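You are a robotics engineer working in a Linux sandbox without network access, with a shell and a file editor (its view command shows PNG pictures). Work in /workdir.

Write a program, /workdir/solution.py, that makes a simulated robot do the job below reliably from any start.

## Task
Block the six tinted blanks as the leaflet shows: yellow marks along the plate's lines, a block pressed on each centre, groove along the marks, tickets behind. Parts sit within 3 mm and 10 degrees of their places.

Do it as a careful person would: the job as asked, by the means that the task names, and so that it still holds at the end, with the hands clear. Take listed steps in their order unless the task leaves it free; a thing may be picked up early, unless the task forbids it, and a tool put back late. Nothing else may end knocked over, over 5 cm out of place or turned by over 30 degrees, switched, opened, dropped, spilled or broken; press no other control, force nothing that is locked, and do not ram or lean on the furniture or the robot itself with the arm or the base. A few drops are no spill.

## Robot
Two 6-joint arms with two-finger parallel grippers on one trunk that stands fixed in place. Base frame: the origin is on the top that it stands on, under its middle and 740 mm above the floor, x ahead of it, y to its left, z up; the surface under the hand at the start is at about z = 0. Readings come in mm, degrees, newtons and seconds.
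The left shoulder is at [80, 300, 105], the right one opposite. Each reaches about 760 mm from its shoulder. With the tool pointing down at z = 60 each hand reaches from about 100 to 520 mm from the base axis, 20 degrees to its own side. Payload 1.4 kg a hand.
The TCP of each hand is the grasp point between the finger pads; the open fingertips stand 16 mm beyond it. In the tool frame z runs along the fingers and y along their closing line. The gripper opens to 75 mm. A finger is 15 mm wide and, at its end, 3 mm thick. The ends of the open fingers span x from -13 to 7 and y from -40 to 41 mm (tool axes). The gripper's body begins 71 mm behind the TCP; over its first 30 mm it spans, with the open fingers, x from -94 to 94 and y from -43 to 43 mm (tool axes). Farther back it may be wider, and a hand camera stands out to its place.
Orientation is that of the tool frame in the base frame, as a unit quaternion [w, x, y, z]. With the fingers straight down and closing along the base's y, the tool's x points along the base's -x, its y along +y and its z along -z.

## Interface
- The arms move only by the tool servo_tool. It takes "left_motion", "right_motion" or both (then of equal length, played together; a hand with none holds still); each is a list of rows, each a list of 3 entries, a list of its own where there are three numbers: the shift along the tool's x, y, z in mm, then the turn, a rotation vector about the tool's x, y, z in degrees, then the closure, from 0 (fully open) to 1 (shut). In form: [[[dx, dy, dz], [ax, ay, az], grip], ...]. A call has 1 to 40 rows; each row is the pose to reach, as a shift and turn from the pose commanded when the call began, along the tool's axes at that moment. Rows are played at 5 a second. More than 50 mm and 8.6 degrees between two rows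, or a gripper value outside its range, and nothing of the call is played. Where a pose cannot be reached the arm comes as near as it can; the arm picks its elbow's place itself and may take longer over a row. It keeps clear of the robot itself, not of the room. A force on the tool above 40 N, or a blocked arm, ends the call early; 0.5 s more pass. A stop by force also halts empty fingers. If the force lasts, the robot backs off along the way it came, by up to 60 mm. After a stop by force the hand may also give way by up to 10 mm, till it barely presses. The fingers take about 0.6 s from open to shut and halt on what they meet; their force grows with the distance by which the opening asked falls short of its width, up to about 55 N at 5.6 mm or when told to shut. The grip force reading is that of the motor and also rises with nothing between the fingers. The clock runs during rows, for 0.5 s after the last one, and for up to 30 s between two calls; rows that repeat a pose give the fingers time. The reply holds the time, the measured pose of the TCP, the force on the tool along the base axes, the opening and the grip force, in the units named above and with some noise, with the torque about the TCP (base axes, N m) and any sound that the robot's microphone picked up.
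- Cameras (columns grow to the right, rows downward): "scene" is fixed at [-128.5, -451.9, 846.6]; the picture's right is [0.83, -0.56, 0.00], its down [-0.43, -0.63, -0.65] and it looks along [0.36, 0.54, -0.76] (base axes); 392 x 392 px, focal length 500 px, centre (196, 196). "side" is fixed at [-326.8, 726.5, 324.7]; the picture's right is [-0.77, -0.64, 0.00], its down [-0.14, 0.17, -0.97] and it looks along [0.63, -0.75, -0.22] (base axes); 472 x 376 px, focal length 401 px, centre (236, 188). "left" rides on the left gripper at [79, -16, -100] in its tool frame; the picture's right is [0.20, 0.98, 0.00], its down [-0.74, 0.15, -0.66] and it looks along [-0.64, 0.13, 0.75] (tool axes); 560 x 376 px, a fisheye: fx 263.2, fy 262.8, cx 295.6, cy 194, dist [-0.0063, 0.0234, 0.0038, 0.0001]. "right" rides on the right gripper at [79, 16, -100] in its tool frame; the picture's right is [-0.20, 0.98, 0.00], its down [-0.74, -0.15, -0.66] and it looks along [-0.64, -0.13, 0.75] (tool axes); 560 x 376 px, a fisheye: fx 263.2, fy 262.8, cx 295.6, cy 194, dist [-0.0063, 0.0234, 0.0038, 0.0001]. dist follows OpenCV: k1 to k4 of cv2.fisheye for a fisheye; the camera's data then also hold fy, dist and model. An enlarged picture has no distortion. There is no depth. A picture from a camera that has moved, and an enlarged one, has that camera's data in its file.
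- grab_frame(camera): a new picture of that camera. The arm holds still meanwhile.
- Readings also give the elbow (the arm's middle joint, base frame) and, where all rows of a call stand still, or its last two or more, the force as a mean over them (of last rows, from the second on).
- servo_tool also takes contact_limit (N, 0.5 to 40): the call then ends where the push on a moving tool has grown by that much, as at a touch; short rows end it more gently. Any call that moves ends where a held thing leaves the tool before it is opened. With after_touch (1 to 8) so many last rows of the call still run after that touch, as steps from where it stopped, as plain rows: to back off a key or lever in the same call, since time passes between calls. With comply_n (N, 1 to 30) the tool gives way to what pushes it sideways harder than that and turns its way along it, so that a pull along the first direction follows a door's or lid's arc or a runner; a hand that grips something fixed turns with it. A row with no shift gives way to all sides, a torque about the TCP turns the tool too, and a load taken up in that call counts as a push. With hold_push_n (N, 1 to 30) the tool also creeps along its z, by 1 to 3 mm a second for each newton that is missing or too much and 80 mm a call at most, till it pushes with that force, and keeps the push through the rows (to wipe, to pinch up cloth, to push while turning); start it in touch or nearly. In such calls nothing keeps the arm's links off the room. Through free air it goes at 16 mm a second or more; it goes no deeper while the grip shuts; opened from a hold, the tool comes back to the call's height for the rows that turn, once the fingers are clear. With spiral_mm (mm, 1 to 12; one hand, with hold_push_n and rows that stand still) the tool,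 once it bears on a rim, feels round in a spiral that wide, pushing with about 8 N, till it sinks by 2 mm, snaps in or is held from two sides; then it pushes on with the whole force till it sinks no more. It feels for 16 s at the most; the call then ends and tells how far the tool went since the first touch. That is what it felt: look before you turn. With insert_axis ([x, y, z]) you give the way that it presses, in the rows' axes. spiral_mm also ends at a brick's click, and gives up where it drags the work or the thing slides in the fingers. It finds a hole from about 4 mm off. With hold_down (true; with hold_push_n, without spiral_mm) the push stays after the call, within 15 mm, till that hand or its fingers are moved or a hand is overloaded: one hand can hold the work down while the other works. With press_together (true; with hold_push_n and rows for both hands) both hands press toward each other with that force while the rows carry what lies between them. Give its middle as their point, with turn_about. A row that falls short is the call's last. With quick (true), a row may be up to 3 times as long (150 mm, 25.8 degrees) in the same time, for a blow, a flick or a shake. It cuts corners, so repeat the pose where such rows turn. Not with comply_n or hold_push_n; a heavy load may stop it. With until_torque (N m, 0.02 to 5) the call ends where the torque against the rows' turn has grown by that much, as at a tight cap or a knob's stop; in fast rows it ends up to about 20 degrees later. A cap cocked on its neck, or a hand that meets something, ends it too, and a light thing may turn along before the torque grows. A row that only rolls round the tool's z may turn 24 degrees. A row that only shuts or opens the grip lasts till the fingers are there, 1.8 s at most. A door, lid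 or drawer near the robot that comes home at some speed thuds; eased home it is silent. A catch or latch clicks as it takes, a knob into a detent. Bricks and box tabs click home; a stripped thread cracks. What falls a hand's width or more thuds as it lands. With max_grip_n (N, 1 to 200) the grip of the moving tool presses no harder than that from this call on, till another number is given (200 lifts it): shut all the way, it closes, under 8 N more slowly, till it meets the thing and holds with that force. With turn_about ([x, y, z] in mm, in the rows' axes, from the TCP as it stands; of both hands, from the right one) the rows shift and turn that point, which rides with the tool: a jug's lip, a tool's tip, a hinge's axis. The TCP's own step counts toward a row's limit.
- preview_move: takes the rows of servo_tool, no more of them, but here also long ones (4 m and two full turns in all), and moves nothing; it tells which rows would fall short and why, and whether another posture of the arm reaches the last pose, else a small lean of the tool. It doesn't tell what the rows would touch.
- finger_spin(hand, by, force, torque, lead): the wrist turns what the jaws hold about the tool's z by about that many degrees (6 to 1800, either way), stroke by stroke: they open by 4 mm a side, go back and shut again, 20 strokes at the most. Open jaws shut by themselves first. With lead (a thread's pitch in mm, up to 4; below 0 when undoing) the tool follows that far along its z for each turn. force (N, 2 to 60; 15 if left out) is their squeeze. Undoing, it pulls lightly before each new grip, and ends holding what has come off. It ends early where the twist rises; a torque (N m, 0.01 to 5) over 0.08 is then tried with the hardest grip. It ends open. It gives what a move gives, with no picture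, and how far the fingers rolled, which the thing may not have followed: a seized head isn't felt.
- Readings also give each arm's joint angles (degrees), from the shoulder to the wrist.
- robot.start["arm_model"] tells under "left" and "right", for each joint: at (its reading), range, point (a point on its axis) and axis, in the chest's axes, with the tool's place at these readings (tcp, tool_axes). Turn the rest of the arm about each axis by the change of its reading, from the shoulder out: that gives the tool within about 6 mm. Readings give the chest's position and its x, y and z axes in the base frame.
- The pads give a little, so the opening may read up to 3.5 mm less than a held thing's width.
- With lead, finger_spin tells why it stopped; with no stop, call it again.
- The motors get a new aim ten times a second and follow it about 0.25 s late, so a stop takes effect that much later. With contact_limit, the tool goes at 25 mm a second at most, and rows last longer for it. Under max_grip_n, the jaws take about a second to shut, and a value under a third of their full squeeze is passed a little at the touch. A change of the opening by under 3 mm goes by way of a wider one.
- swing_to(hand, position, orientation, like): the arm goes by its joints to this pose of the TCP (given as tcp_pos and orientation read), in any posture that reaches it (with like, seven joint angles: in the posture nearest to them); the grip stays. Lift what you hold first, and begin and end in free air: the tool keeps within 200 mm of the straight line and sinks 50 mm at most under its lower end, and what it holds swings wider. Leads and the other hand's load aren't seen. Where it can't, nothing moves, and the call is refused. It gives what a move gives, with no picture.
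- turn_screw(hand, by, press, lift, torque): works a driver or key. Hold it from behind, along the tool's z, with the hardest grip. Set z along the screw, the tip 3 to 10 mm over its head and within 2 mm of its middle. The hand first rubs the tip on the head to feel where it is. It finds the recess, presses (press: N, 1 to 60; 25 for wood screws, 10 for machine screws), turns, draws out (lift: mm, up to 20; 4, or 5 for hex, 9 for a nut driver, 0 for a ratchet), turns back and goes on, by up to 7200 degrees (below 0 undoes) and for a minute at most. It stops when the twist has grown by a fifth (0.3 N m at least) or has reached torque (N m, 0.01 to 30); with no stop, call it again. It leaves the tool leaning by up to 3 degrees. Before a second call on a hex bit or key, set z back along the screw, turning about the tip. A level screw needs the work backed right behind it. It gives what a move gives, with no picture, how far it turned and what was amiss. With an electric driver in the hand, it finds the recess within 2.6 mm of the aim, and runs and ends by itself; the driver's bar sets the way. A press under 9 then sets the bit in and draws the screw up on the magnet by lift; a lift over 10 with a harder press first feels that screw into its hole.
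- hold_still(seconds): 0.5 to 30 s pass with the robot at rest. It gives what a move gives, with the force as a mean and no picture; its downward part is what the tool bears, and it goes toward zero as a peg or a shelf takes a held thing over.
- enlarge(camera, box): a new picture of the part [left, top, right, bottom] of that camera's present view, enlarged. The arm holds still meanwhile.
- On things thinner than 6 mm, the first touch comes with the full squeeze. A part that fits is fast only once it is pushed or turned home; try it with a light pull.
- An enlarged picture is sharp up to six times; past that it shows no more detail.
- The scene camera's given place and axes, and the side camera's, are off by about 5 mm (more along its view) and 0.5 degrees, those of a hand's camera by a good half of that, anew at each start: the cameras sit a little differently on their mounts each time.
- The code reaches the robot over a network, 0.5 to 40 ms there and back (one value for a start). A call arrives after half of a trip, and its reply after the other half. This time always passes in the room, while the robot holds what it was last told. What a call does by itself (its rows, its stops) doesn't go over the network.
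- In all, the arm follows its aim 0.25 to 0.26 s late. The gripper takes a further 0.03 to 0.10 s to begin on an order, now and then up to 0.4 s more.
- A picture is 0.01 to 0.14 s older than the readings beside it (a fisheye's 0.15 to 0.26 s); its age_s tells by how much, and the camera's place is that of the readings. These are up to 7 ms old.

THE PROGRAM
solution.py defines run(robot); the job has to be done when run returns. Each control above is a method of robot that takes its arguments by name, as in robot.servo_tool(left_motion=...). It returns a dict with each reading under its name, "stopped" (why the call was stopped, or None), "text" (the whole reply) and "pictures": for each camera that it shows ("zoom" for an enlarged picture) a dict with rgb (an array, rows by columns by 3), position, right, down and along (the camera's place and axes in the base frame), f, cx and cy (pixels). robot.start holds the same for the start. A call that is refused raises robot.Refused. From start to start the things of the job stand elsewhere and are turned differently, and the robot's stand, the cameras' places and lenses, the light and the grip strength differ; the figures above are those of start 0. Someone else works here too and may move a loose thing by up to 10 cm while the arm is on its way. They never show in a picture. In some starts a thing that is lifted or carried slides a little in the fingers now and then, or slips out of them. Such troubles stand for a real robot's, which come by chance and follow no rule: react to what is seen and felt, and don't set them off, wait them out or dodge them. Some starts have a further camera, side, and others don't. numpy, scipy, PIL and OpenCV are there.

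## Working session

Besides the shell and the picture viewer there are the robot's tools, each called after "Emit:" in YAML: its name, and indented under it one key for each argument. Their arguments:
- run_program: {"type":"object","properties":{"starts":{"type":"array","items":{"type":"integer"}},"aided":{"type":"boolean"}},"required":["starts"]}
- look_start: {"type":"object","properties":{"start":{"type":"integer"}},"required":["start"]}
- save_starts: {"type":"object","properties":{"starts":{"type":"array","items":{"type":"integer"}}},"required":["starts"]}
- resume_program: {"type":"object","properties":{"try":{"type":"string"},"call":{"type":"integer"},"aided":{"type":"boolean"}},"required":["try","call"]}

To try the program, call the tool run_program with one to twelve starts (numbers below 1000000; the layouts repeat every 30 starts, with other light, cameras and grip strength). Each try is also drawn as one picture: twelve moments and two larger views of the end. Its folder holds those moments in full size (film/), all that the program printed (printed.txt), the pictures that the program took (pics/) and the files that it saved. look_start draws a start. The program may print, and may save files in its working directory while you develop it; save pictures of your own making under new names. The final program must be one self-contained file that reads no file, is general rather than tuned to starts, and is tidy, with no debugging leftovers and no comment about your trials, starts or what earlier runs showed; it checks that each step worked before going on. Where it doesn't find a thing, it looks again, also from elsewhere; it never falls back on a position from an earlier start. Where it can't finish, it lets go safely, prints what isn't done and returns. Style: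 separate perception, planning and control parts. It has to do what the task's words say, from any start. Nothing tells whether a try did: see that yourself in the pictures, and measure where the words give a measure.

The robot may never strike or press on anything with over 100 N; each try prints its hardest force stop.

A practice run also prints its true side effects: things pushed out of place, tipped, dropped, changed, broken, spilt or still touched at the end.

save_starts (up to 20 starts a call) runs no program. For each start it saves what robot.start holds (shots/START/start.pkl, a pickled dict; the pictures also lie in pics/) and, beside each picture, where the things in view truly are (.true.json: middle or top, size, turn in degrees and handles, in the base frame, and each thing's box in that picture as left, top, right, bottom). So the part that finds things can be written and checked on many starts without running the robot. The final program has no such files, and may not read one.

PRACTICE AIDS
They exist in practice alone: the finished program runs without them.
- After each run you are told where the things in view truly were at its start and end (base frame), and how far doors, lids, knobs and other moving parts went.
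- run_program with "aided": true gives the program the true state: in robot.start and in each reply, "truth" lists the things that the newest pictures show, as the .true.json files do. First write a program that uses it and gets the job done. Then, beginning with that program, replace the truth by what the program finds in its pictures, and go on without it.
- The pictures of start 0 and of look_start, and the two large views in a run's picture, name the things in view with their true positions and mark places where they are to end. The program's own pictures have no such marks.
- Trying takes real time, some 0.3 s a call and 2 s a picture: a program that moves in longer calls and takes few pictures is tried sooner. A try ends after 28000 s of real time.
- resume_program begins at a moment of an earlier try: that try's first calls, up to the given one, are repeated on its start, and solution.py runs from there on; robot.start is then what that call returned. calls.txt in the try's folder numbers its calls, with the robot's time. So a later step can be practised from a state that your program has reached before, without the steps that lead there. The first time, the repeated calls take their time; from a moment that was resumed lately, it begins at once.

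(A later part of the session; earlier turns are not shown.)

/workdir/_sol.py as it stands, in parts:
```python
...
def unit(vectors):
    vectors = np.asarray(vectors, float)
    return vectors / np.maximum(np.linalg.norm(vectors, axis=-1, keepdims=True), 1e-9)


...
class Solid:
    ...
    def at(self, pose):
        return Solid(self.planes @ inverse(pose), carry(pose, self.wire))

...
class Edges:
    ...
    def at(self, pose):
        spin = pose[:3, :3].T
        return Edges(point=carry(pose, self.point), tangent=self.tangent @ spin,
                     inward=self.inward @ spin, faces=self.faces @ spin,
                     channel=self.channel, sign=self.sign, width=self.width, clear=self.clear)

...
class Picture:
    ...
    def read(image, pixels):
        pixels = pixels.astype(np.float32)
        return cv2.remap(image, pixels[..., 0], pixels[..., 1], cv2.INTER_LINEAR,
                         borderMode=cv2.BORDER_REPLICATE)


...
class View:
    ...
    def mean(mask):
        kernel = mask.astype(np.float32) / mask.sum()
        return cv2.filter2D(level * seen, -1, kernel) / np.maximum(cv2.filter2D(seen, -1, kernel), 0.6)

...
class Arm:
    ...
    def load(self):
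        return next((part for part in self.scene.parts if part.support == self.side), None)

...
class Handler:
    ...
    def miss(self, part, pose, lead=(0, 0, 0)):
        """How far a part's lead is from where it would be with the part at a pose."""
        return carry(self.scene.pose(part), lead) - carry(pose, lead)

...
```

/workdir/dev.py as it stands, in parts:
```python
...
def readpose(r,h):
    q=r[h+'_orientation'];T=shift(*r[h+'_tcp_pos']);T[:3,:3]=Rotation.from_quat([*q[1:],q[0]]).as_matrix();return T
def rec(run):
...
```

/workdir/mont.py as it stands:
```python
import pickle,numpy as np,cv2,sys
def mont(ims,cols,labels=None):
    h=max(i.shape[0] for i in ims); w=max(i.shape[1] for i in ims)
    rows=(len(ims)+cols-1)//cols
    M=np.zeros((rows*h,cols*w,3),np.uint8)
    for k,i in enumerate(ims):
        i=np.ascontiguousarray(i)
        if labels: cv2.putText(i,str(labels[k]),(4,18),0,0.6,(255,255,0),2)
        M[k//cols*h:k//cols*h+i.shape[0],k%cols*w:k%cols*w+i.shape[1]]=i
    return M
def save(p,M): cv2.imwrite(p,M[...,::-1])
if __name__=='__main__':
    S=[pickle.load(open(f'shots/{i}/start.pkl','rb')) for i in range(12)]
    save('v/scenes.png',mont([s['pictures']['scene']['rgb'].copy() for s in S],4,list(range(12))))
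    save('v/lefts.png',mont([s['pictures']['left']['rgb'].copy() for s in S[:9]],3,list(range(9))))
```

Emit:
run_program:
  starts: [412,413,414,415,416,417,418,419,420,421,422,423]
  aided: true

```text
start 412: the program ran to its end; ended at 580 s after 621 calls; force stops 0; side effects: none; picture: runs/047_start412/film.png
truly, at the start (base frame, mm): tinted blank middle [292.0, 272.0, 24.0], turned -53.0 degrees; edging block middle [275.0, 349.0, 16.0], turned -88.0 degrees; tinted blank middle [355.0, -105.0, 24.0], turned -132.0 degrees; edging block middle [183.0, -208.0, 16.0], turned -82.0 degrees; job ticket middle [477.0, 343.0, 33.0], turned -88.0 degrees; tinted blank middle [187.0, -130.0, 24.0], turned -2.0 degrees; edging block middle [320.0, 350.0, 16.0], turned -88.0 degrees; tinted blank middle [377.0, 275.0, 24.0], turned -113.0 degrees; edging block middle [228.0, -201.0, 16.0], turned -82.0 degrees; job ticket middle [512.0, 344.0, 33.0], turned -88.0 degrees; tinted blank middle [462.0, 278.0, 24.0], turned -28.0 degrees; edging block middle [367.0, 369.0, 16.0], turned 108.0 degrees; tinted blank middle [271.0, -117.0, 24.0], turned -62.0 degrees; edging block middle [282.0, -196.0, 16.0], turned -101.0 degrees; job ticket middle [407.0, 341.0, 33.0], turned -88.0 degrees; blank board middle [386.0, 309.0, 11.0], turned -88.0 degrees
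truly, at the end (base frame, mm): tinted blank middle [314.0, 165.0, 26.0], turned -93.0 degrees; edging block middle [314.0, 86.0, 36.0], turned -88.0 degrees; tinted blank middle [393.0, 167.0, 26.0], turned -89.0 degrees; edging block middle [393.0, 87.0, 36.0], turned -90.0 degrees; job ticket middle [477.0, 343.0, 33.0], turned -88.0 degrees; tinted blank middle [393.0, 86.0, 26.0], turned -89.0 degrees; edging block middle [314.0, 165.0, 36.0], turned -93.0 degrees; tinted blank middle [315.0, 85.0, 26.0], turned -88.0 degrees; edging block middle [393.0, 167.0, 36.0], turned 91.0 degrees; job ticket middle [512.0, 344.0, 33.0], turned -88.0 degrees; tinted blank middle [311.0, 5.0, 26.0], turned -93.0 degrees; edging block middle [311.0, 5.0, 36.0], turned -94.0 degrees; tinted blank middle [392.0, 4.0, 26.0], turned -90.0 degrees; edging block middle [393.0, 5.0, 36.0], turned -91.0 degrees; job ticket middle [407.0, 341.0, 33.0], turned -88.0 degrees; left safety lens middle [288.0, -304.0, 23.0], turned -90.0 degrees
truly, parts that move: teal right temple turns from 0 (shut) to 89 (open) degrees: 0 at the start, 0 to 0 on the way, 0 at the end; left frame hinge turns from 0 (shut) to 80 (open) degrees: 0 at the start, 0 to 0 on the way, 0 at the end
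Not done: the grey ticket
Not done: the brown ticket
Not done: the green ticket

start 413: the program ran to its end; ended at 465 s after 508 calls; force stops 0; side effects: none; picture: runs/047_start413/film.png
truly, at the start (base frame, mm): tinted blank middle [213.0, 328.0, 24.0], turned -59.0 degrees; edging block middle [203.0, 406.0, 16.0], turned -94.0 degrees; tinted blank middle [311.0, -47.0, 24.0], turned -136.0 degrees; edging block middle [131.0, -137.0, 16.0], turned -86.0 degrees; job ticket middle [404.0, 380.0, 33.0], turned -94.0 degrees; tinted blank middle [141.0, -59.0, 24.0], turned -6.0 degrees; edging block middle [248.0, 402.0, 16.0], turned -94.0 degrees; tinted blank middle [297.0, 322.0, 24.0], turned -119.0 degrees; edging block middle [176.0, -134.0, 16.0], turned -86.0 degrees; job ticket middle [439.0, 377.0, 33.0], turned -94.0 degrees; tinted blank middle [382.0, 316.0, 24.0], turned -34.0 degrees; edging block middle [293.0, 399.0, 16.0], turned -94.0 degrees; tinted blank middle [226.0, -53.0, 24.0], turned -66.0 degrees; edging block middle [221.0, -131.0, 16.0], turned -86.0 degrees; job ticket middle [334.0, 384.0, 33.0], turned -94.0 degrees; nose piece middle [401.0, -255.0, 14.0], turned -90.0 degrees
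truly, at the end (base frame, mm): tinted blank middle [263.0, 216.0, 26.0], turned -87.0 degrees; edging block middle [263.0, 221.0, 36.0], turned -86.0 degrees; tinted blank middle [343.0, 217.0, 26.0], turned -89.0 degrees; edging block middle [342.0, 217.0, 36.0], turned -89.0 degrees; job ticket middle [401.0, 380.0, 33.0], turned -94.0 degrees; tinted blank middle [343.0, 136.0, 26.0], turned 93.0 degrees; edging block middle [266.0, 135.0, 36.0], turned 90.0 degrees; tinted blank middle [265.0, 135.0, 26.0], turned 91.0 degrees; edging block middle [343.0, 137.0, 36.0], turned -87.0 degrees; job ticket middle [436.0, 377.0, 33.0], turned -94.0 degrees; tinted blank middle [262.0, 55.0, 26.0], turned -94.0 degrees; edging block middle [261.0, 55.0, 36.0], turned -95.0 degrees; tinted blank middle [343.0, 57.0, 26.0], turned -87.0 degrees; edging block middle [343.0, 57.0, 36.0], turned -88.0 degrees; job ticket middle [332.0, 385.0, 33.0], turned -94.0 degrees; blank board middle [309.0, 355.0, 11.0], turned -94.0 degrees
truly, parts that move: teal right temple turns from 0 (shut) to 89 (open) degrees: 0 at the start, 0 to 0 on the way, 0 at the end
Not done: the block on the front grey blank
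Not done: the grey ticket
Not done: the brown ticket
Not done: the green ticket

start 414: the program ran to its end; ended at 504 s after 542 calls; force stops 0; side effects: none; picture: runs/047_start414/film.png
truly, at the start (base frame, mm): tinted blank middle [269.0, 232.0, 24.0], turned -61.0 degrees; edging block middle [262.0, 311.0, 16.0], turned -96.0 degrees; tinted blank middle [412.0, -169.0, 24.0], turned -147.0 degrees; edging block middle [219.0, -223.0, 16.0], turned -97.0 degrees; job ticket middle [461.0, 278.0, 33.0], turned -96.0 degrees; tinted blank middle [243.0, -149.0, 24.0], turned -17.0 degrees; edging block middle [306.0, 306.0, 16.0], turned -96.0 degrees; tinted blank middle [353.0, 224.0, 24.0], turned -121.0 degrees; edging block middle [264.0, -229.0, 16.0], turned -97.0 degrees; job ticket middle [496.0, 274.0, 33.0], turned -96.0 degrees; tinted blank middle [438.0, 215.0, 24.0], turned -36.0 degrees; edging block middle [351.0, 301.0, 16.0], turned -96.0 degrees; tinted blank middle [327.0, -159.0, 24.0], turned -77.0 degrees; edging block middle [308.0, -234.0, 16.0], turned -97.0 degrees; job ticket middle [392.0, 285.0, 33.0], turned -96.0 degrees; blank board middle [366.0, 256.0, 11.0], turned -96.0 degrees
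truly, at the end (base frame, mm): tinted blank middle [395.0, 115.0, 26.0], turned -88.0 degrees; edging block middle [314.0, 116.0, 36.0], turned -91.0 degrees; tinted blank middle [314.0, 115.0, 26.0], turned -90.0 degrees; edging block middle [394.0, 115.0, 36.0], turned -89.0 degrees; job ticket middle [460.0, 278.0, 33.0], turned -96.0 degrees; tinted blank middle [393.0, 33.0, 26.0], turned 88.0 degrees; edging block middle [314.0, 36.0, 36.0], turned -91.0 degrees; tinted blank middle [315.0, 35.0, 26.0], turned -91.0 degrees; edging block middle [393.0, -44.0, 36.0], turned -92.0 degrees; job ticket middle [494.0, 275.0, 33.0], turned -96.0 degrees; tinted blank middle [312.0, -45.0, 26.0], turned -94.0 degrees; edging block middle [311.0, -45.0, 36.0], turned -94.0 degrees; tinted blank middle [393.0, -45.0, 26.0], turned -91.0 degrees; edging block middle [393.0, 33.0, 36.0], turned 89.0 degrees; job ticket middle [392.0, 285.0, 33.0], turned -96.0 degrees; left safety lens middle [288.0, -354.0, 23.0], turned -90.0 degrees
truly, parts that move: teal right temple turns from 0 (shut) to 89 (open) degrees: 0 at the start, 0 to 0 on the way, 0 at the end
Not done: the grey ticket
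Not done: the brown ticket
Not done: the green ticket

start 415: the program ran to its end; ended at 541 s after 587 calls; force stops 0; side effects: none; picture: runs/047_start415/film.png
truly, at the start (base frame, mm): tinted blank middle [203.0, 229.0, 24.0], turned -57.0 degrees; edging block middle [191.0, 306.0, 16.0], turned -92.0 degrees; tinted blank middle [357.0, -168.0, 24.0], turned -139.0 degrees; edging block middle [173.0, -247.0, 16.0], turned -89.0 degrees; job ticket middle [392.0, 288.0, 33.0], turned -92.0 degrees; tinted blank middle [187.0, -170.0, 24.0], turned -9.0 degrees; edging block middle [236.0, 305.0, 16.0], turned -92.0 degrees; tinted blank middle [288.0, 226.0, 24.0], turned -117.0 degrees; edging block middle [218.0, -246.0, 16.0], turned -89.0 degrees; job ticket middle [427.0, 287.0, 33.0], turned -92.0 degrees; tinted blank middle [373.0, 224.0, 24.0], turned -32.0 degrees; edging block middle [280.0, 303.0, 16.0], turned -92.0 degrees; tinted blank middle [272.0, -169.0, 24.0], turned -69.0 degrees; edging block middle [259.0, -262.0, 16.0], turned -18.0 degrees; job ticket middle [322.0, 290.0, 33.0], turned -92.0 degrees; nose piece middle [401.0, -355.0, 14.0], turned -90.0 degrees
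truly, at the end (base frame, mm): tinted blank middle [345.0, 115.0, 26.0], turned -88.0 degrees; edging block middle [261.0, 35.0, 36.0], turned -92.0 degrees; tinted blank middle [264.0, 115.0, 26.0], turned -94.0 degrees; edging block middle [343.0, -43.0, 36.0], turned -92.0 degrees; tinted blank middle [343.0, 34.0, 26.0], turned 90.0 degrees; edging block middle [263.0, -43.0, 36.0], turned -90.0 degrees; tinted blank middle [262.0, 35.0, 26.0], turned -92.0 degrees; edging block middle [344.0, 115.0, 36.0], turned -88.0 degrees; job ticket middle [427.0, 287.0, 33.0], turned -92.0 degrees; tinted blank middle [263.0, -44.0, 26.0], turned -89.0 degrees; edging block middle [264.0, 116.0, 36.0], turned -94.0 degrees; tinted blank middle [343.0, -44.0, 26.0], turned -92.0 degrees; edging block middle [343.0, 34.0, 36.0], turned 91.0 degrees; job ticket middle [322.0, 290.0, 33.0], turned -92.0 degrees; left safety lens middle [238.0, -354.0, 23.0], turned -90.0 degrees; right safety lens middle [308.0, -356.0, 23.0], turned -90.0 degrees
truly, parts that move: teal right temple turns from 0 (shut) to 89 (open) degrees: 0 at the start, 0 to 0 on the way, 0 at the end
Not done: the grey ticket
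Not done: the brown ticket
Not done: the green ticket

start 416: the program ran to its end; ended at 503 s after 531 calls; force stops 0; side effects: none; picture: runs/047_start416/film.png
truly, at the start (base frame, mm): tinted blank middle [259.0, 254.0, 24.0], turned -49.0 degrees; edging block middle [236.0, 329.0, 16.0], turned -84.0 degrees; tinted blank middle [432.0, -123.0, 24.0], turned -147.0 degrees; edging block middle [239.0, -177.0, 16.0], turned -97.0 degrees; job ticket middle [438.0, 339.0, 33.0], turned -84.0 degrees; tinted blank middle [263.0, -102.0, 24.0], turned -17.0 degrees; edging block middle [281.0, 334.0, 16.0], turned -84.0 degrees; tinted blank middle [344.0, 263.0, 24.0], turned -109.0 degrees; edging block middle [284.0, -182.0, 16.0], turned -97.0 degrees; job ticket middle [473.0, 342.0, 33.0], turned -84.0 degrees; tinted blank middle [428.0, 272.0, 24.0], turned -24.0 degrees; edging block middle [339.0, 327.0, 16.0], turned 32.0 degrees; tinted blank middle [348.0, -112.0, 24.0], turned -77.0 degrees; edging block middle [329.0, -188.0, 16.0], turned -97.0 degrees; job ticket middle [369.0, 331.0, 33.0], turned -84.0 degrees; right safety lens middle [358.0, -306.0, 23.0], turned -90.0 degrees
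truly, at the end (base frame, mm): tinted blank middle [314.0, 165.0, 26.0], turned -89.0 degrees; edging block middle [313.0, 86.0, 36.0], turned -88.0 degrees; tinted blank middle [393.0, 167.0, 26.0], turned -87.0 degrees; edging block middle [394.0, 166.0, 36.0], turned -86.0 degrees; job ticket middle [439.0, 339.0, 33.0], turned -84.0 degrees; tinted blank middle [394.0, 85.0, 26.0], turned 91.0 degrees; edging block middle [314.0, 165.0, 36.0], turned -90.0 degrees; tinted blank middle [313.0, 87.0, 26.0], turned -88.0 degrees; edging block middle [395.0, 85.0, 36.0], turned -90.0 degrees; job ticket middle [473.0, 343.0, 33.0], turned -84.0 degrees; tinted blank middle [392.0, 5.0, 26.0], turned 92.0 degrees; edging block middle [315.0, 5.0, 36.0], turned -91.0 degrees; tinted blank middle [314.0, 5.0, 26.0], turned 90.0 degrees; edging block middle [393.0, 4.0, 36.0], turned 92.0 degrees; job ticket middle [369.0, 331.0, 33.0], turned -84.0 degrees; left safety lens middle [288.0, -304.0, 23.0], turned -90.0 degrees
truly, parts that move: teal right temple turns from 0 (shut) to 89 (open) degrees: 0 at the start, 0 to 0 on the way, 0 at the end
Not done: the grey ticket
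Not done: the brown ticket
Not done: the green ticket

start 417: the program ran to its end; ended at 516 s after 544 calls; force stops 0; side effects: none; picture: runs/047_start417/film.png
truly, at the start (base frame, mm): tinted blank middle [284.0, 292.0, 24.0], turned -58.0 degrees; edging block middle [273.0, 370.0, 16.0], turned -93.0 degrees; tinted blank middle [440.0, -123.0, 24.0], turned -135.0 degrees; edging block middle [262.0, -216.0, 16.0], turned -85.0 degrees; job ticket middle [474.0, 347.0, 33.0], turned -93.0 degrees; tinted blank middle [270.0, -138.0, 24.0], turned -5.0 degrees; edging block middle [326.0, 368.0, 16.0], turned 80.0 degrees; tinted blank middle [369.0, 288.0, 24.0], turned -118.0 degrees; edging block middle [307.0, -212.0, 16.0], turned -85.0 degrees; job ticket middle [509.0, 345.0, 33.0], turned -93.0 degrees; tinted blank middle [454.0, 283.0, 24.0], turned -33.0 degrees; edging block middle [363.0, 365.0, 16.0], turned -93.0 degrees; tinted blank middle [355.0, -130.0, 24.0], turned -65.0 degrees; edging block middle [352.0, -208.0, 16.0], turned -85.0 degrees; job ticket middle [405.0, 351.0, 33.0], turned -93.0 degrees; right safety lens middle [358.0, -306.0, 23.0], turned -90.0 degrees
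truly, at the end (base frame, mm): tinted blank middle [395.0, 165.0, 26.0], turned -93.0 degrees; edging block middle [314.0, 85.0, 36.0], turned -89.0 degrees; tinted blank middle [314.0, 165.0, 26.0], turned -92.0 degrees; edging block middle [394.0, 165.0, 36.0], turned -93.0 degrees; job ticket middle [472.0, 347.0, 33.0], turned -93.0 degrees; tinted blank middle [393.0, 86.0, 26.0], turned 92.0 degrees; edging block middle [312.0, 2.0, 37.0], turned 91.0 degrees; tinted blank middle [314.0, 85.0, 26.0], turned 91.0 degrees; edging block middle [392.0, 4.0, 36.0], turned 91.0 degrees; job ticket middle [506.0, 346.0, 33.0], turned -93.0 degrees; tinted blank middle [392.0, 4.0, 26.0], turned -90.0 degrees; edging block middle [315.0, 165.0, 36.0], turned -93.0 degrees; tinted blank middle [313.0, 6.0, 26.0], turned -89.0 degrees; edging block middle [393.0, 86.0, 36.0], turned -88.0 degrees; job ticket middle [401.0, 351.0, 33.0], turned -93.0 degrees; left safety lens middle [288.0, -304.0, 23.0], turned -90.0 degrees
truly, parts that move: teal right temple turns from 0 (shut) to 89 (open) degrees: 0 at the start, 0 to 0 on the way, 0 at the end
Not done: the block on the front green blank
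Not done: the grey ticket
Not done: the brown ticket
Not done: the green ticket

start 418: the program ran to its end; ended at 558 s after 600 calls; force stops 0; side effects: none; picture: runs/047_start418/film.png
truly, at the start (base frame, mm): tinted blank middle [274.0, 233.0, 24.0], turned -56.0 degrees; edging block middle [260.0, 311.0, 16.0], turned -91.0 degrees; tinted blank middle [333.0, -148.0, 24.0], turned -148.0 degrees; edging block middle [140.0, -200.0, 16.0], turned -98.0 degrees; job ticket middle [462.0, 296.0, 33.0], turned -91.0 degrees; tinted blank middle [165.0, -126.0, 24.0], turned -18.0 degrees; edging block middle [305.0, 310.0, 16.0], turned -91.0 degrees; tinted blank middle [359.0, 232.0, 24.0], turned -116.0 degrees; edging block middle [184.0, -206.0, 16.0], turned -98.0 degrees; job ticket middle [497.0, 295.0, 33.0], turned -91.0 degrees; tinted blank middle [444.0, 231.0, 24.0], turned -31.0 degrees; edging block middle [350.0, 309.0, 16.0], turned -91.0 degrees; tinted blank middle [249.0, -137.0, 24.0], turned -78.0 degrees; edging block middle [229.0, -212.0, 16.0], turned -98.0 degrees; job ticket middle [392.0, 297.0, 33.0], turned -91.0 degrees; blank board middle [370.0, 266.0, 11.0], turned -91.0 degrees
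truly, at the end (base frame, mm): tinted blank middle [314.0, 116.0, 26.0], turned -90.0 degrees; edging block middle [314.0, 117.0, 36.0], turned -91.0 degrees; tinted blank middle [392.0, 115.0, 26.0], turned -90.0 degrees; edging block middle [394.0, 35.0, 36.0], turned -89.0 degrees; job ticket middle [462.0, 296.0, 33.0], turned -91.0 degrees; tinted blank middle [395.0, 35.0, 26.0], turned -89.0 degrees; edging block middle [313.0, -46.0, 36.0], turned 89.0 degrees; tinted blank middle [314.0, 35.0, 26.0], turned -92.0 degrees; edging block middle [391.0, 116.0, 36.0], turned -90.0 degrees; job ticket middle [497.0, 295.0, 33.0], turned -91.0 degrees; tinted blank middle [312.0, -45.0, 26.0], turned -91.0 degrees; edging block middle [314.0, 36.0, 36.0], turned -91.0 degrees; tinted blank middle [393.0, -46.0, 26.0], turned -92.0 degrees; edging block middle [392.0, -46.0, 36.0], turned 88.0 degrees; job ticket middle [392.0, 297.0, 33.0], turned -91.0 degrees; left safety lens middle [288.0, -354.0, 23.0], turned -90.0 degrees
truly, parts that move: teal right temple turns from 0 (shut) to 89 (open) degrees: 0 at the start, 0 to 0 on the way, 0 at the end; left frame hinge turns from 0 (shut) to 80 (open) degrees: 0 at the start, 0 to 0 on the way, 0 at the end
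Not done: the grey ticket
Not done: the brown ticket
Not done: the green ticket

start 419: the program ran to its end; ended at 556 s after 604 calls; force stops 0; side effects: none; picture: runs/047_start419/film.png
truly, at the start (base frame, mm): tinted blank middle [260.0, 265.0, 24.0], turned -57.0 degrees; edging block middle [249.0, 342.0, 16.0], turned -92.0 degrees; tinted blank middle [446.0, -117.0, 24.0], turned -140.0 degrees; edging block middle [261.0, -193.0, 16.0], turned -90.0 degrees; job ticket middle [450.0, 322.0, 33.0], turned -92.0 degrees; tinted blank middle [276.0, -116.0, 24.0], turned -10.0 degrees; edging block middle [290.0, 355.0, 16.0], turned -158.0 degrees; tinted blank middle [345.0, 261.0, 24.0], turned -117.0 degrees; edging block middle [306.0, -193.0, 16.0], turned -90.0 degrees; job ticket middle [485.0, 321.0, 33.0], turned -92.0 degrees; tinted blank middle [430.0, 258.0, 24.0], turned -32.0 degrees; edging block middle [339.0, 339.0, 16.0], turned -92.0 degrees; tinted blank middle [361.0, -116.0, 24.0], turned -70.0 degrees; edging block middle [351.0, -193.0, 16.0], turned -90.0 degrees; job ticket middle [380.0, 325.0, 33.0], turned -92.0 degrees; right safety lens middle [358.0, -306.0, 23.0], turned -90.0 degrees
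truly, at the end (base frame, mm): tinted blank middle [394.0, 166.0, 26.0], turned -90.0 degrees; edging block middle [311.0, 165.0, 36.0], turned -90.0 degrees; tinted blank middle [311.0, 165.0, 26.0], turned -89.0 degrees; edging block middle [395.0, 84.0, 36.0], turned -89.0 degrees; job ticket middle [447.0, 322.0, 33.0], turned -92.0 degrees; tinted blank middle [394.0, 85.0, 26.0], turned 92.0 degrees; edging block middle [313.0, 7.0, 36.0], turned -88.0 degrees; tinted blank middle [314.0, 85.0, 26.0], turned -87.0 degrees; edging block middle [394.0, 166.0, 36.0], turned -90.0 degrees; job ticket middle [482.0, 321.0, 33.0], turned -92.0 degrees; tinted blank middle [392.0, 4.0, 26.0], turned -90.0 degrees; edging block middle [315.0, 85.0, 36.0], turned -87.0 degrees; tinted blank middle [313.0, 6.0, 26.0], turned -87.0 degrees; edging block middle [392.0, 6.0, 36.0], turned 90.0 degrees; job ticket middle [378.0, 325.0, 33.0], turned -92.0 degrees; left safety lens middle [288.0, -304.0, 23.0], turned -90.0 degrees
truly, parts that move: left frame hinge turns from 0 (shut) to 80 (open) degrees: 0 at the start, 0 to 0 on the way, 0 at the end; teal right temple turns from 0 (shut) to 89 (open) degrees: 0 at the start, 0 to 0 on the way, 0 at the end
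Not done: the grey ticket
Not done: the brown ticket
Not done: the green ticket

start 420: the program ran to its end; ended at 561 s after 577 calls; force stops 0; side effects: none; picture: runs/047_start420/film.png
truly, at the start (base frame, mm): tinted blank middle [274.0, 259.0, 24.0], turned -51.0 degrees; edging block middle [254.0, 335.0, 16.0], turned -86.0 degrees; tinted blank middle [351.0, -120.0, 24.0], turned -141.0 degrees; edging block middle [160.0, -184.0, 16.0], turned 59.0 degrees; job ticket middle [457.0, 336.0, 33.0], turned -86.0 degrees; tinted blank middle [181.0, -117.0, 24.0], turned -11.0 degrees; edging block middle [299.0, 338.0, 16.0], turned -86.0 degrees; tinted blank middle [359.0, 264.0, 24.0], turned -111.0 degrees; edging block middle [209.0, -194.0, 16.0], turned -91.0 degrees; job ticket middle [492.0, 338.0, 33.0], turned -86.0 degrees; tinted blank middle [444.0, 270.0, 24.0], turned -26.0 degrees; edging block middle [344.0, 341.0, 16.0], turned -86.0 degrees; tinted blank middle [266.0, -118.0, 24.0], turned -71.0 degrees; edging block middle [254.0, -195.0, 16.0], turned -91.0 degrees; job ticket middle [387.0, 331.0, 33.0], turned -86.0 degrees; right safety lens middle [358.0, -306.0, 23.0], turned -90.0 degrees
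truly, at the end (base frame, mm): tinted blank middle [313.0, 166.0, 26.0], turned -91.0 degrees; edging block middle [314.0, 167.0, 36.0], turned -91.0 degrees; tinted blank middle [393.0, 167.0, 26.0], turned -89.0 degrees; edging block middle [394.0, 86.0, 36.0], turned -89.0 degrees; job ticket middle [456.0, 336.0, 33.0], turned -87.0 degrees; tinted blank middle [393.0, 87.0, 26.0], turned 91.0 degrees; edging block middle [315.0, 85.0, 36.0], turned -89.0 degrees; tinted blank middle [315.0, 85.0, 26.0], turned -90.0 degrees; edging block middle [392.0, 166.0, 36.0], turned 91.0 degrees; job ticket middle [490.0, 338.0, 33.0], turned -87.0 degrees; tinted blank middle [392.0, 5.0, 26.0], turned 90.0 degrees; edging block middle [315.0, 5.0, 36.0], turned 89.0 degrees; tinted blank middle [315.0, 5.0, 26.0], turned 89.0 degrees; edging block middle [391.0, -2.0, 36.0], turned 100.0 degrees; job ticket middle [388.0, 332.0, 33.0], turned -87.0 degrees; left safety lens middle [288.0, -304.0, 23.0], turned -90.0 degrees
truly, parts that move: teal right temple turns from 0 (shut) to 89 (open) degrees: 0 at the start, 0 to 0 on the way, 0 at the end; left frame hinge turns from 0 (shut) to 80 (open) degrees: 0 at the start, 0 to 0 on the way, 0 at the end
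Trying again for the block on the back brown blank: the fingers missed the blue block
Not done: the block on the back green blank
Not done: the grey ticket
Not done: the brown ticket
Not done: the green ticket

start 421: the program ran to its end; ended at 482 s after 513 calls; force stops 0; side effects: none; picture: runs/047_start421/film.png
truly, at the start (base frame, mm): tinted blank middle [231.0, 219.0, 24.0], turned -58.0 degrees; edging block middle [210.0, 313.0, 16.0], turned 164.0 degrees; tinted blank middle [419.0, -167.0, 24.0], turned -142.0 degrees; edging block middle [231.0, -237.0, 16.0], turned -92.0 degrees; job ticket middle [421.0, 274.0, 33.0], turned -93.0 degrees; tinted blank middle [249.0, -160.0, 24.0], turned -12.0 degrees; edging block middle [265.0, 294.0, 16.0], turned -93.0 degrees; tinted blank middle [316.0, 214.0, 24.0], turned -118.0 degrees; edging block middle [276.0, -238.0, 16.0], turned -92.0 degrees; job ticket middle [456.0, 272.0, 33.0], turned -93.0 degrees; tinted blank middle [401.0, 210.0, 24.0], turned -33.0 degrees; edging block middle [319.0, 303.0, 16.0], turned 91.0 degrees; tinted blank middle [334.0, -164.0, 24.0], turned -72.0 degrees; edging block middle [321.0, -240.0, 16.0], turned -92.0 degrees; job ticket middle [352.0, 278.0, 33.0], turned -93.0 degrees; nose piece middle [401.0, -355.0, 14.0], turned -90.0 degrees
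truly, at the end (base frame, mm): tinted blank middle [342.0, 116.0, 26.0], turned -90.0 degrees; edging block middle [262.0, 117.0, 36.0], turned 88.0 degrees; tinted blank middle [263.0, 116.0, 26.0], turned -91.0 degrees; edging block middle [342.0, -43.0, 36.0], turned -92.0 degrees; job ticket middle [421.0, 274.0, 33.0], turned -93.0 degrees; tinted blank middle [265.0, 35.0, 26.0], turned 88.0 degrees; edging block middle [262.0, -44.0, 36.0], turned -92.0 degrees; tinted blank middle [343.0, 34.0, 26.0], turned -90.0 degrees; edging block middle [343.0, 34.0, 36.0], turned 90.0 degrees; job ticket middle [454.0, 272.0, 33.0], turned -93.0 degrees; tinted blank middle [263.0, -44.0, 26.0], turned -92.0 degrees; edging block middle [264.0, 35.0, 36.0], turned -92.0 degrees; tinted blank middle [343.0, -44.0, 26.0], turned -92.0 degrees; edging block middle [342.0, 117.0, 36.0], turned -90.0 degrees; job ticket middle [351.0, 278.0, 33.0], turned -93.0 degrees; left safety lens middle [238.0, -354.0, 23.0], turned -90.0 degrees
truly, parts that move: teal right temple turns from 0 (shut) to 89 (open) degrees: 0 at the start, 0 to 0 on the way, 0 at the end
Not done: the grey ticket
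Not done: the brown ticket
Not done: the green ticket

start 422: the program ran to its end; ended at 462 s after 504 calls; force stops 0; side effects: none; picture: runs/047_start422/film.png
truly, at the start (base frame, mm): tinted blank middle [259.0, 359.0, 24.0], turned -48.0 degrees; edging block middle [234.0, 434.0, 16.0], turned -83.0 degrees; tinted blank middle [359.0, -35.0, 24.0], turned -143.0 degrees; edging block middle [170.0, -102.0, 16.0], turned -93.0 degrees; job ticket middle [436.0, 448.0, 33.0], turned -83.0 degrees; tinted blank middle [189.0, -26.0, 24.0], turned -13.0 degrees; edging block middle [279.0, 440.0, 16.0], turned -83.0 degrees; tinted blank middle [343.0, 371.0, 24.0], turned -108.0 degrees; edging block middle [215.0, -104.0, 16.0], turned -93.0 degrees; job ticket middle [471.0, 453.0, 33.0], turned -83.0 degrees; tinted blank middle [428.0, 382.0, 24.0], turned -23.0 degrees; edging block middle [324.0, 446.0, 16.0], turned -83.0 degrees; tinted blank middle [274.0, -31.0, 24.0], turned -73.0 degrees; edging block middle [260.0, -107.0, 16.0], turned -93.0 degrees; job ticket middle [367.0, 439.0, 33.0], turned -83.0 degrees; left frame hinge middle [366.0, -316.0, 42.0], turned to 0.0 degrees (shut 0.0, open 80.0)
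truly, at the end (base frame, mm): tinted blank middle [311.0, 265.0, 26.0], turned -91.0 degrees; edging block middle [311.0, 265.0, 36.0], turned -91.0 degrees; tinted blank middle [394.0, 264.0, 26.0], turned -91.0 degrees; edging block middle [393.0, 266.0, 36.0], turned -92.0 degrees; job ticket middle [434.0, 448.0, 33.0], turned -82.0 degrees; tinted blank middle [393.0, 184.0, 26.0], turned 90.0 degrees; edging block middle [314.0, 106.0, 36.0], turned -88.0 degrees; tinted blank middle [311.0, 185.0, 26.0], turned -92.0 degrees; edging block middle [394.0, 185.0, 36.0], turned -90.0 degrees; job ticket middle [469.0, 453.0, 33.0], turned -82.0 degrees; tinted blank middle [314.0, 105.0, 26.0], turned -89.0 degrees; edging block middle [311.0, 186.0, 36.0], turned -91.0 degrees; tinted blank middle [393.0, 106.0, 26.0], turned -92.0 degrees; edging block middle [392.0, 108.0, 36.0], turned -92.0 degrees; job ticket middle [364.0, 439.0, 33.0], turned -82.0 degrees; right frame hinge middle [366.0, -454.0, 42.0], turned to 0.0 degrees (shut 0.0, open 80.0)
truly, parts that move: left frame hinge turns from 0 (shut) to 80 (open) degrees: 0 at the start, 0 to 0 on the way, 0 at the end; teal right temple turns from 0 (shut) to 89 (open) degrees: 0 at the start, 0 to 0 on the way, 0 at the end; right frame hinge turns from 0 (shut) to 80 (open) degrees: 0 at the start, 0 to 0 on the way, 0 at the end
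Not done: the grey ticket
Not done: the brown ticket
Not done: the green ticket

start 423: the program ran to its end; ended at 482 s after 507 calls; force stops 0; side effects: none; picture: runs/047_start423/film.png
truly, at the start (base frame, mm): tinted blank middle [252.0, 287.0, 24.0], turned -56.0 degrees; edging block middle [238.0, 364.0, 16.0], turned -91.0 degrees; tinted blank middle [455.0, -113.0, 24.0], turned -140.0 degrees; edging block middle [270.0, -188.0, 16.0], turned -90.0 degrees; job ticket middle [440.0, 349.0, 33.0], turned -91.0 degrees; tinted blank middle [285.0, -111.0, 24.0], turned -10.0 degrees; edging block middle [283.0, 363.0, 16.0], turned -91.0 degrees; tinted blank middle [337.0, 285.0, 24.0], turned -116.0 degrees; edging block middle [315.0, -189.0, 16.0], turned -90.0 degrees; job ticket middle [475.0, 348.0, 33.0], turned -91.0 degrees; tinted blank middle [422.0, 284.0, 24.0], turned -31.0 degrees; edging block middle [333.0, 349.0, 16.0], turned 75.0 degrees; tinted blank middle [370.0, -112.0, 24.0], turned -70.0 degrees; edging block middle [360.0, -189.0, 16.0], turned -90.0 degrees; job ticket middle [370.0, 350.0, 33.0], turned -91.0 degrees; right safety lens middle [358.0, -306.0, 23.0], turned -90.0 degrees
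truly, at the end (base frame, mm): tinted blank middle [395.0, 165.0, 26.0], turned -89.0 degrees; edging block middle [313.0, 166.0, 36.0], turned -91.0 degrees; tinted blank middle [314.0, 166.0, 26.0], turned -90.0 degrees; edging block middle [395.0, 84.0, 36.0], turned -86.0 degrees; job ticket middle [437.0, 349.0, 33.0], turned -91.0 degrees; tinted blank middle [394.0, 85.0, 26.0], turned 94.0 degrees; edging block middle [313.0, 7.0, 36.0], turned -88.0 degrees; tinted blank middle [315.0, 85.0, 26.0], turned -87.0 degrees; edging block middle [394.0, 166.0, 36.0], turned -89.0 degrees; job ticket middle [472.0, 348.0, 33.0], turned -91.0 degrees; tinted blank middle [313.0, 6.0, 26.0], turned -87.0 degrees; edging block middle [315.0, 84.0, 36.0], turned 93.0 degrees; tinted blank middle [393.0, 3.0, 26.0], turned 91.0 degrees; edging block middle [395.0, 0.0, 36.0], turned 101.0 degrees; job ticket middle [370.0, 350.0, 33.0], turned -91.0 degrees; left safety lens middle [288.0, -304.0, 23.0], turned -90.0 degrees
truly, parts that move: teal right temple turns from 0 (shut) to 89 (open) degrees: 0 at the start, 0 to 0 on the way, 0 at the end; left frame hinge turns from 0 (shut) to 80 (open) degrees: 0 at the start, 0 to 0 on the way, 0 at the end
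Not done: the block on the back green blank
Not done: the grey ticket
Not done: the brown ticket
Not done: the green ticket
```

```bash
cd /workdir && cat > pu.py <<'EOF'
import sys,glob,re,numpy as np
n=0
for d in sorted(glob.glob(f'runs/{sys.argv[1]}*')):
    for l in open(d+'/log.txt'):
        if not l.startswith('!! PUSH'): continue
        try: S=[[np.array(t.split()[1:],float) for t in s.split('|')] for s in l[8:].split('||')];rel=[s[0]-s[1] for s in S]
        except Exception: print(d[-3:],'??',l.strip()); continue
        n+=1
        moved=np.linalg.norm((rel[2]-rel[0])[:2])
        if moved>1.5 or S[1][1][3]<2 or S[0][0][3]!=5: print(d[-3:],'%.1f'%moved,l[8:].strip())
print(n)
EOF
python3 pu.py 047
```

```text
412 0.0 e 392 86 36 5 -91 | t 392 85 26 0 -90 || e 393 87 37 6 -89 | t 393 87 26 1 -88 || e 393 87 36 5 -90 | t 393 86 26 0 -89
412 0.0 e 392 166 36 5 90 | t 392 166 26 0 -90 || e 393 167 36 5 91 | t 393 167 26 1 -89 || e 393 167 36 5 91 | t 393 167 26 0 -89
412 1.0 e 393 6 36 5 -91 | t 393 5 26 0 -90 || e 393 5 36 5 -91 | t 392 4 26 0 -90 || e 393 5 36 5 -91 | t 392 4 26 0 -90
413 4.0 e 262 216 36 5 -90 | t 262 215 26 0 -90 || e 263 221 36 5 -86 | t 263 216 26 0 -87 || e 263 221 36 5 -86 | t 263 216 26 0 -87
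413 0.0 e 341 215 36 5 -90 | t 342 215 26 0 -90 || e 342 217 36 5 -89 | t 343 217 26 1 -89 || e 342 217 36 5 -89 | t 343 217 26 0 -89
414 1.0 e 392 -45 36 5 -90 | t 392 -45 26 0 -90 || e 394 -43 37 5 -92 | t 394 -44 26 1 -92 || e 393 -44 36 5 -92 | t 393 -45 26 0 -91
417 2.8 e 313 -1 37 2 91 | t 312 5 26 0 -90 || e 312 1 37 4 91 | t 312 6 26 0 -89 || e 312 2 37 5 91 | t 313 6 26 0 -89
417 0.0 e 393 5 36 5 90 | t 393 5 26 0 -90 || e 392 4 37 4 90 | t 392 4 26 1 -90 || e 392 4 36 5 91 | t 392 4 26 0 -90
418 0.0 e 312 116 36 5 -90 | t 312 115 26 0 -90 || e 314 117 36 5 -91 | t 314 116 26 1 -90 || e 314 117 36 5 -91 | t 314 116 26 0 -90
418 0.0 e 392 115 36 5 -90 | t 393 114 26 0 -90 || e 391 116 36 5 -89 | t 391 115 26 0 -89 || e 391 116 36 5 -90 | t 392 115 26 0 -90
418 0.0 e 392 36 36 5 -90 | t 393 36 26 0 -90 || e 394 35 36 4 -88 | t 395 35 26 1 -89 || e 394 35 36 5 -89 | t 395 35 26 0 -89
419 0.0 e 393 7 36 5 89 | t 393 5 26 0 -91 || e 392 6 36 4 89 | t 392 4 26 0 -90 || e 392 6 36 5 90 | t 392 4 26 0 -90
420 0.0 e 313 167 36 5 -91 | t 312 166 26 0 -91 || e 314 167 37 5 -91 | t 313 166 26 1 -91 || e 314 167 36 5 -91 | t 313 166 26 0 -91
420 1.0 e 392 165 36 5 90 | t 393 165 26 0 -90 || e 392 166 36 5 91 | t 393 167 26 0 -89 || e 392 166 36 5 91 | t 393 167 26 0 -89
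420 6.1 e 392 5 36 5 90 | t 392 6 26 0 90 || e 389 -5 36 5 100 | t 392 5 26 0 90 || e 391 -2 36 5 100 | t 392 5 26 0 90
421 1.0 e 261 115 36 5 89 | t 262 115 26 0 -90 || e 262 117 36 5 88 | t 263 117 26 1 -91 || e 262 117 36 5 88 | t 263 116 26 0 -91
421 1.0 e 263 34 36 5 -90 | t 263 34 26 0 90 || e 265 35 37 5 -92 | t 265 35 26 1 88 || e 264 35 36 5 -92 | t 265 35 26 0 88
421 1.0 e 342 117 36 5 -90 | t 343 116 26 0 -90 || e 342 117 36 6 -90 | t 342 116 26 1 -90 || e 342 117 36 5 -90 | t 342 116 26 0 -90
422 0.0 e 392 266 36 5 -90 | t 393 264 26 0 -90 || e 394 265 37 3 -92 | t 394 264 26 1 -91 || e 393 266 36 5 -92 | t 394 264 26 0 -91
422 0.0 e 393 186 36 5 -90 | t 392 185 26 0 90 || e 395 184 37 6 -90 | t 394 184 26 1 90 || e 394 185 36 5 -90 | t 393 184 26 0 90
423 0.0 e 312 165 36 5 -90 | t 313 165 26 0 -90 || e 313 166 36 5 -91 | t 314 166 26 0 -91 || e 313 166 36 5 -91 | t 314 166 26 0 -90
423 1.0 e 393 166 36 5 -90 | t 393 165 26 0 -90 || e 395 166 36 5 -89 | t 395 165 26 1 -89 || e 394 166 36 5 -89 | t 395 165 26 0 -89
423 2.2 e 394 4 36 5 90 | t 394 5 26 0 91 || e 390 -5 36 5 102 | t 393 3 26 0 91 || e 394 0 36 5 102 | t 393 3 26 0 91
72
```

```bash
cd /workdir && cat > jd.py <<'EOF'
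# jd.py prefixes : how each block moved between the last look and the look after release, in the hand's frame
import sys,glob,pickle,re
from dev import *
rows=[]
vec=lambda k,l:np.array(re.search(k+r'\[(.*?)\]',l)[1].split(),float)
for p in sys.argv[1:]:
  for d in sorted(glob.glob(f'/workdir/runs/{p}*')):
    try: S,C=pickle.load(open(d+'/rec.pkl','rb'));L=open(d+'/log.txt').read().split('\n')
    except Exception: continue
    for j,l in enumerate(L):
        if l.startswith('PICK'): pick=l;kind='first';held=None;hand=None
        if 'BOND' in l: kind='reseat' if 'fast' in l else 'again'
        if 'block' in l and 'hand[' in l: hand=vec('hand',l)
        if 'held[' in l: held=vec('held',l)
        if 'miss[' in l: miss=vec('miss',l)
        m=re.match(r'  #(\d+) push 24',l)
        if m: i=int(m[1])
        if 'block' in l and 'AT[' in l and held is not None:
            s='left' if 'left_motion' in C[i-1][1] else 'right';k=i
            while C[k-1][1][s+'_motion'][0][2]==C[i-1][1][s+'_motion'][0][2]: k+=1
            R=lambda n:C[n-1][2]
            H=readpose(R(k),s);at=vec('AT',l)
            # goal x is the plate's +-y; the sign is lost, so only magnitudes along the hand's axes count
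            w=np.array([-at[1],at[0],0]);y=unit(H[:3,1]*(1,1,0));x=np.cross(y,Z)
            dz=[R(n)[s+'_tcp_pos'][2]-R(k-1)[s+'_tcp_pos'][2] for n in(k,k+1)]
            rows.append((np.hypot(*at[:2]),d[14:17]+'_'+d[23:],i,kind,abs(w@x),abs(w@y),held[2],hand[2],round(abs(np.degrees(np.arcsin(y[0])))),miss[3:5],R(k-1)[s+'_contact_force'][2],R(k)[s+'_grip_width'],R(k+1)[s+'_grip_width'],dz,re.search(r'lean (-?\d+)',pick)[1]))
rows.sort(key=lambda r:-r[0])
for r in rows[:18]: print('%.1f %s #%d %-6s x %.1f y %.1f held %.1f handz %.1f ang %2d tilt %s Fz %.1f w %.1f %.1f dz %s lean %s'%(*r[:13],np.round(r[13],1),r[14]))
for k in('first','again'):
    v=np.array([(r[6],r[7],r[10],r[11]) for r in rows if r[3]==k]);print(k,len(v),v.mean(0).round(2),v.std(0).round(2))
EOF
python3 jd.py 032 037 038 041 043; grep -B9 "PUSH e 313 -1" runs/047_start417/log.txt | cut -c1-150
```

```text
5.7 043_405 #934 again  x 0.0 y 5.7 held 9.6 handz -1.3 ang 33 tilt [-0.5  1. ] Fz 1.9 w 17.4 27.5 dz [0.2 0.3] lean 0
5.1 043_409 #592 again  x 0.3 y 5.1 held 9.1 handz -0.1 ang 28 tilt [-1.2 -0.5] Fz 2.2 w 20.3 28.3 dz [0.4 0.5] lean 0
4.6 043_410 #763 again  x 1.5 y 4.3 held 9.7 handz -2.2 ang 28 tilt [-0.8  0.5] Fz 3.4 w 17.5 27.6 dz [0.4 0.4] lean 0
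4.4 043_405 #785 again  x 0.0 y 4.4 held 9.0 handz -1.8 ang 28 tilt [-0.7 -0.2] Fz 1.5 w 17.4 27.5 dz [0.2 0.2] lean 0
4.0 043_409 #869 reseat x 2.6 y 3.0 held 9.8 handz -2.1 ang 45 tilt [ 0.1 -1.4] Fz 0.5 w 17.5 27.5 dz [0.1 0.2] lean 0
3.5 043_411 #739 again  x 0.5 y 3.5 held 10.2 handz -1.1 ang 28 tilt [-0.6  0.2] Fz 2.5 w 17.6 27.5 dz [-0.3 -0.3] lean 0
3.4 041_372 #509 first  x 0.9 y 3.3 held 12.4 handz -0.4 ang 46 tilt [-0.2 -0.9] Fz 2.0 w 17.3 28.5 dz [-0.7 -0.7] lean 20
3.1 038_305 #446 first  x 2.7 y 1.7 held 15.3 handz -1.1 ang 89 tilt [-0.7 -0.9] Fz 2.8 w 17.3 27.5 dz [-0.5 -0.4] lean 25
3.0 038_305 #446 first  x 2.9 y 0.8 held 13.3 handz -0.3 ang 89 tilt [-1.5 -1.2] Fz 2.8 w 17.3 27.5 dz [-0.5 -0.4] lean 25
3.0 043_410 #523 reseat x 1.2 y 2.7 held 10.0 handz -0.1 ang 27 tilt [ 0.3 -0.1] Fz 4.8 w 17.5 28.3 dz [0.6 0.7] lean 0
3.0 043_400 #526 reseat x 1.0 y 2.8 held 11.4 handz -0.9 ang 89 tilt [-2.2  0.4] Fz 2.2 w 17.5 27.5 dz [0.1 0.2] lean 0
2.9 043_409 #634 reseat x 1.3 y 2.6 held 10.8 handz -0.4 ang 89 tilt [0.9 0.6] Fz 1.1 w 17.5 27.5 dz [0.2 0.2] lean 0
2.9 037_308 #245 first  x 2.6 y 1.1 held 12.9 handz 1.5 ang 60 tilt [-2.2  1.2] Fz 0.4 w 17.4 27.6 dz [0.2 0.1] lean 0
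2.7 043_411 #440 first  x 0.5 y 2.7 held 9.5 handz -0.7 ang 18 tilt [0.8 0.3] Fz 0.2 w 17.6 27.5 dz [-0.4 -0.1] lean 0
2.5 038_327 #435 first  x 0.2 y 2.5 held 13.0 handz 0.4 ang 42 tilt [1.  0.1] Fz 1.5 w 17.4 28.3 dz [0.4 0.7] lean 25
2.3 043_401 #503 reseat x 1.7 y 1.6 held 10.4 handz -0.7 ang 89 tilt [1.4 2.5] Fz 2.5 w 17.5 27.4 dz [0.1 0.1] lean 0
2.3 043_404 #627 again  x 1.0 y 2.1 held 10.1 handz -1.1 ang 30 tilt [-2.2 -0.1] Fz 1.5 w 17.6 27.7 dz [0.3 0.3] lean 0
2.3 043_402 #663 again  x 0.1 y 2.3 held 9.6 handz -0.7 ang 46 tilt [-0.7  0.3] Fz 1.8 w 17.5 27.6 dz [0.4 0.4] lean 0
first 360 [11.42 -0.03  1.84 17.48] [1.16 0.86 1.04 0.11]
again 45 [10.59 -0.48  2.28 17.56] [0.9  0.77 0.67 0.42]
    poise [45 29 82 66 90 59]
   #257 al 0.79 block 0.90 miss[-2.1 -1.0 11.4 -1.5 1.6 -0.1] F[1 -2 0]
    nudge 1x [0.6 0.6 0.0] -> [-0.2 -0.4 0.1]
   #260 al 0.79 block 0.90 miss[-0.9 -1.8 10.6 -1.6 1.3 0.1] F[-1 2 -1]
    nudge 1x [-0.2 -0.7 -0.1] -> [-0.3 0.3 -0.1]
   #263 al 0.80 block 0.90 miss[-1.6 -1.1 10.9 -1.5 1.7 0.3] F[-2 3 -1]
   #266 al 0.78 block 0.90 miss[-1.0 0.4 5.3 -0.8 0.8 0.1] F[-1 1 -0]
    on 8.3 -> 2.7
  #268 push 24 [-0.3 0.1 22.1]
!! PUSH e 313 -1 37 2 91 | t 312 5 26 0 -90 || e 312 1 37 4 91 | t 312 6 26 0 -89 || e 312 2 37 5 91 | t 313 6 26 0 -89
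```

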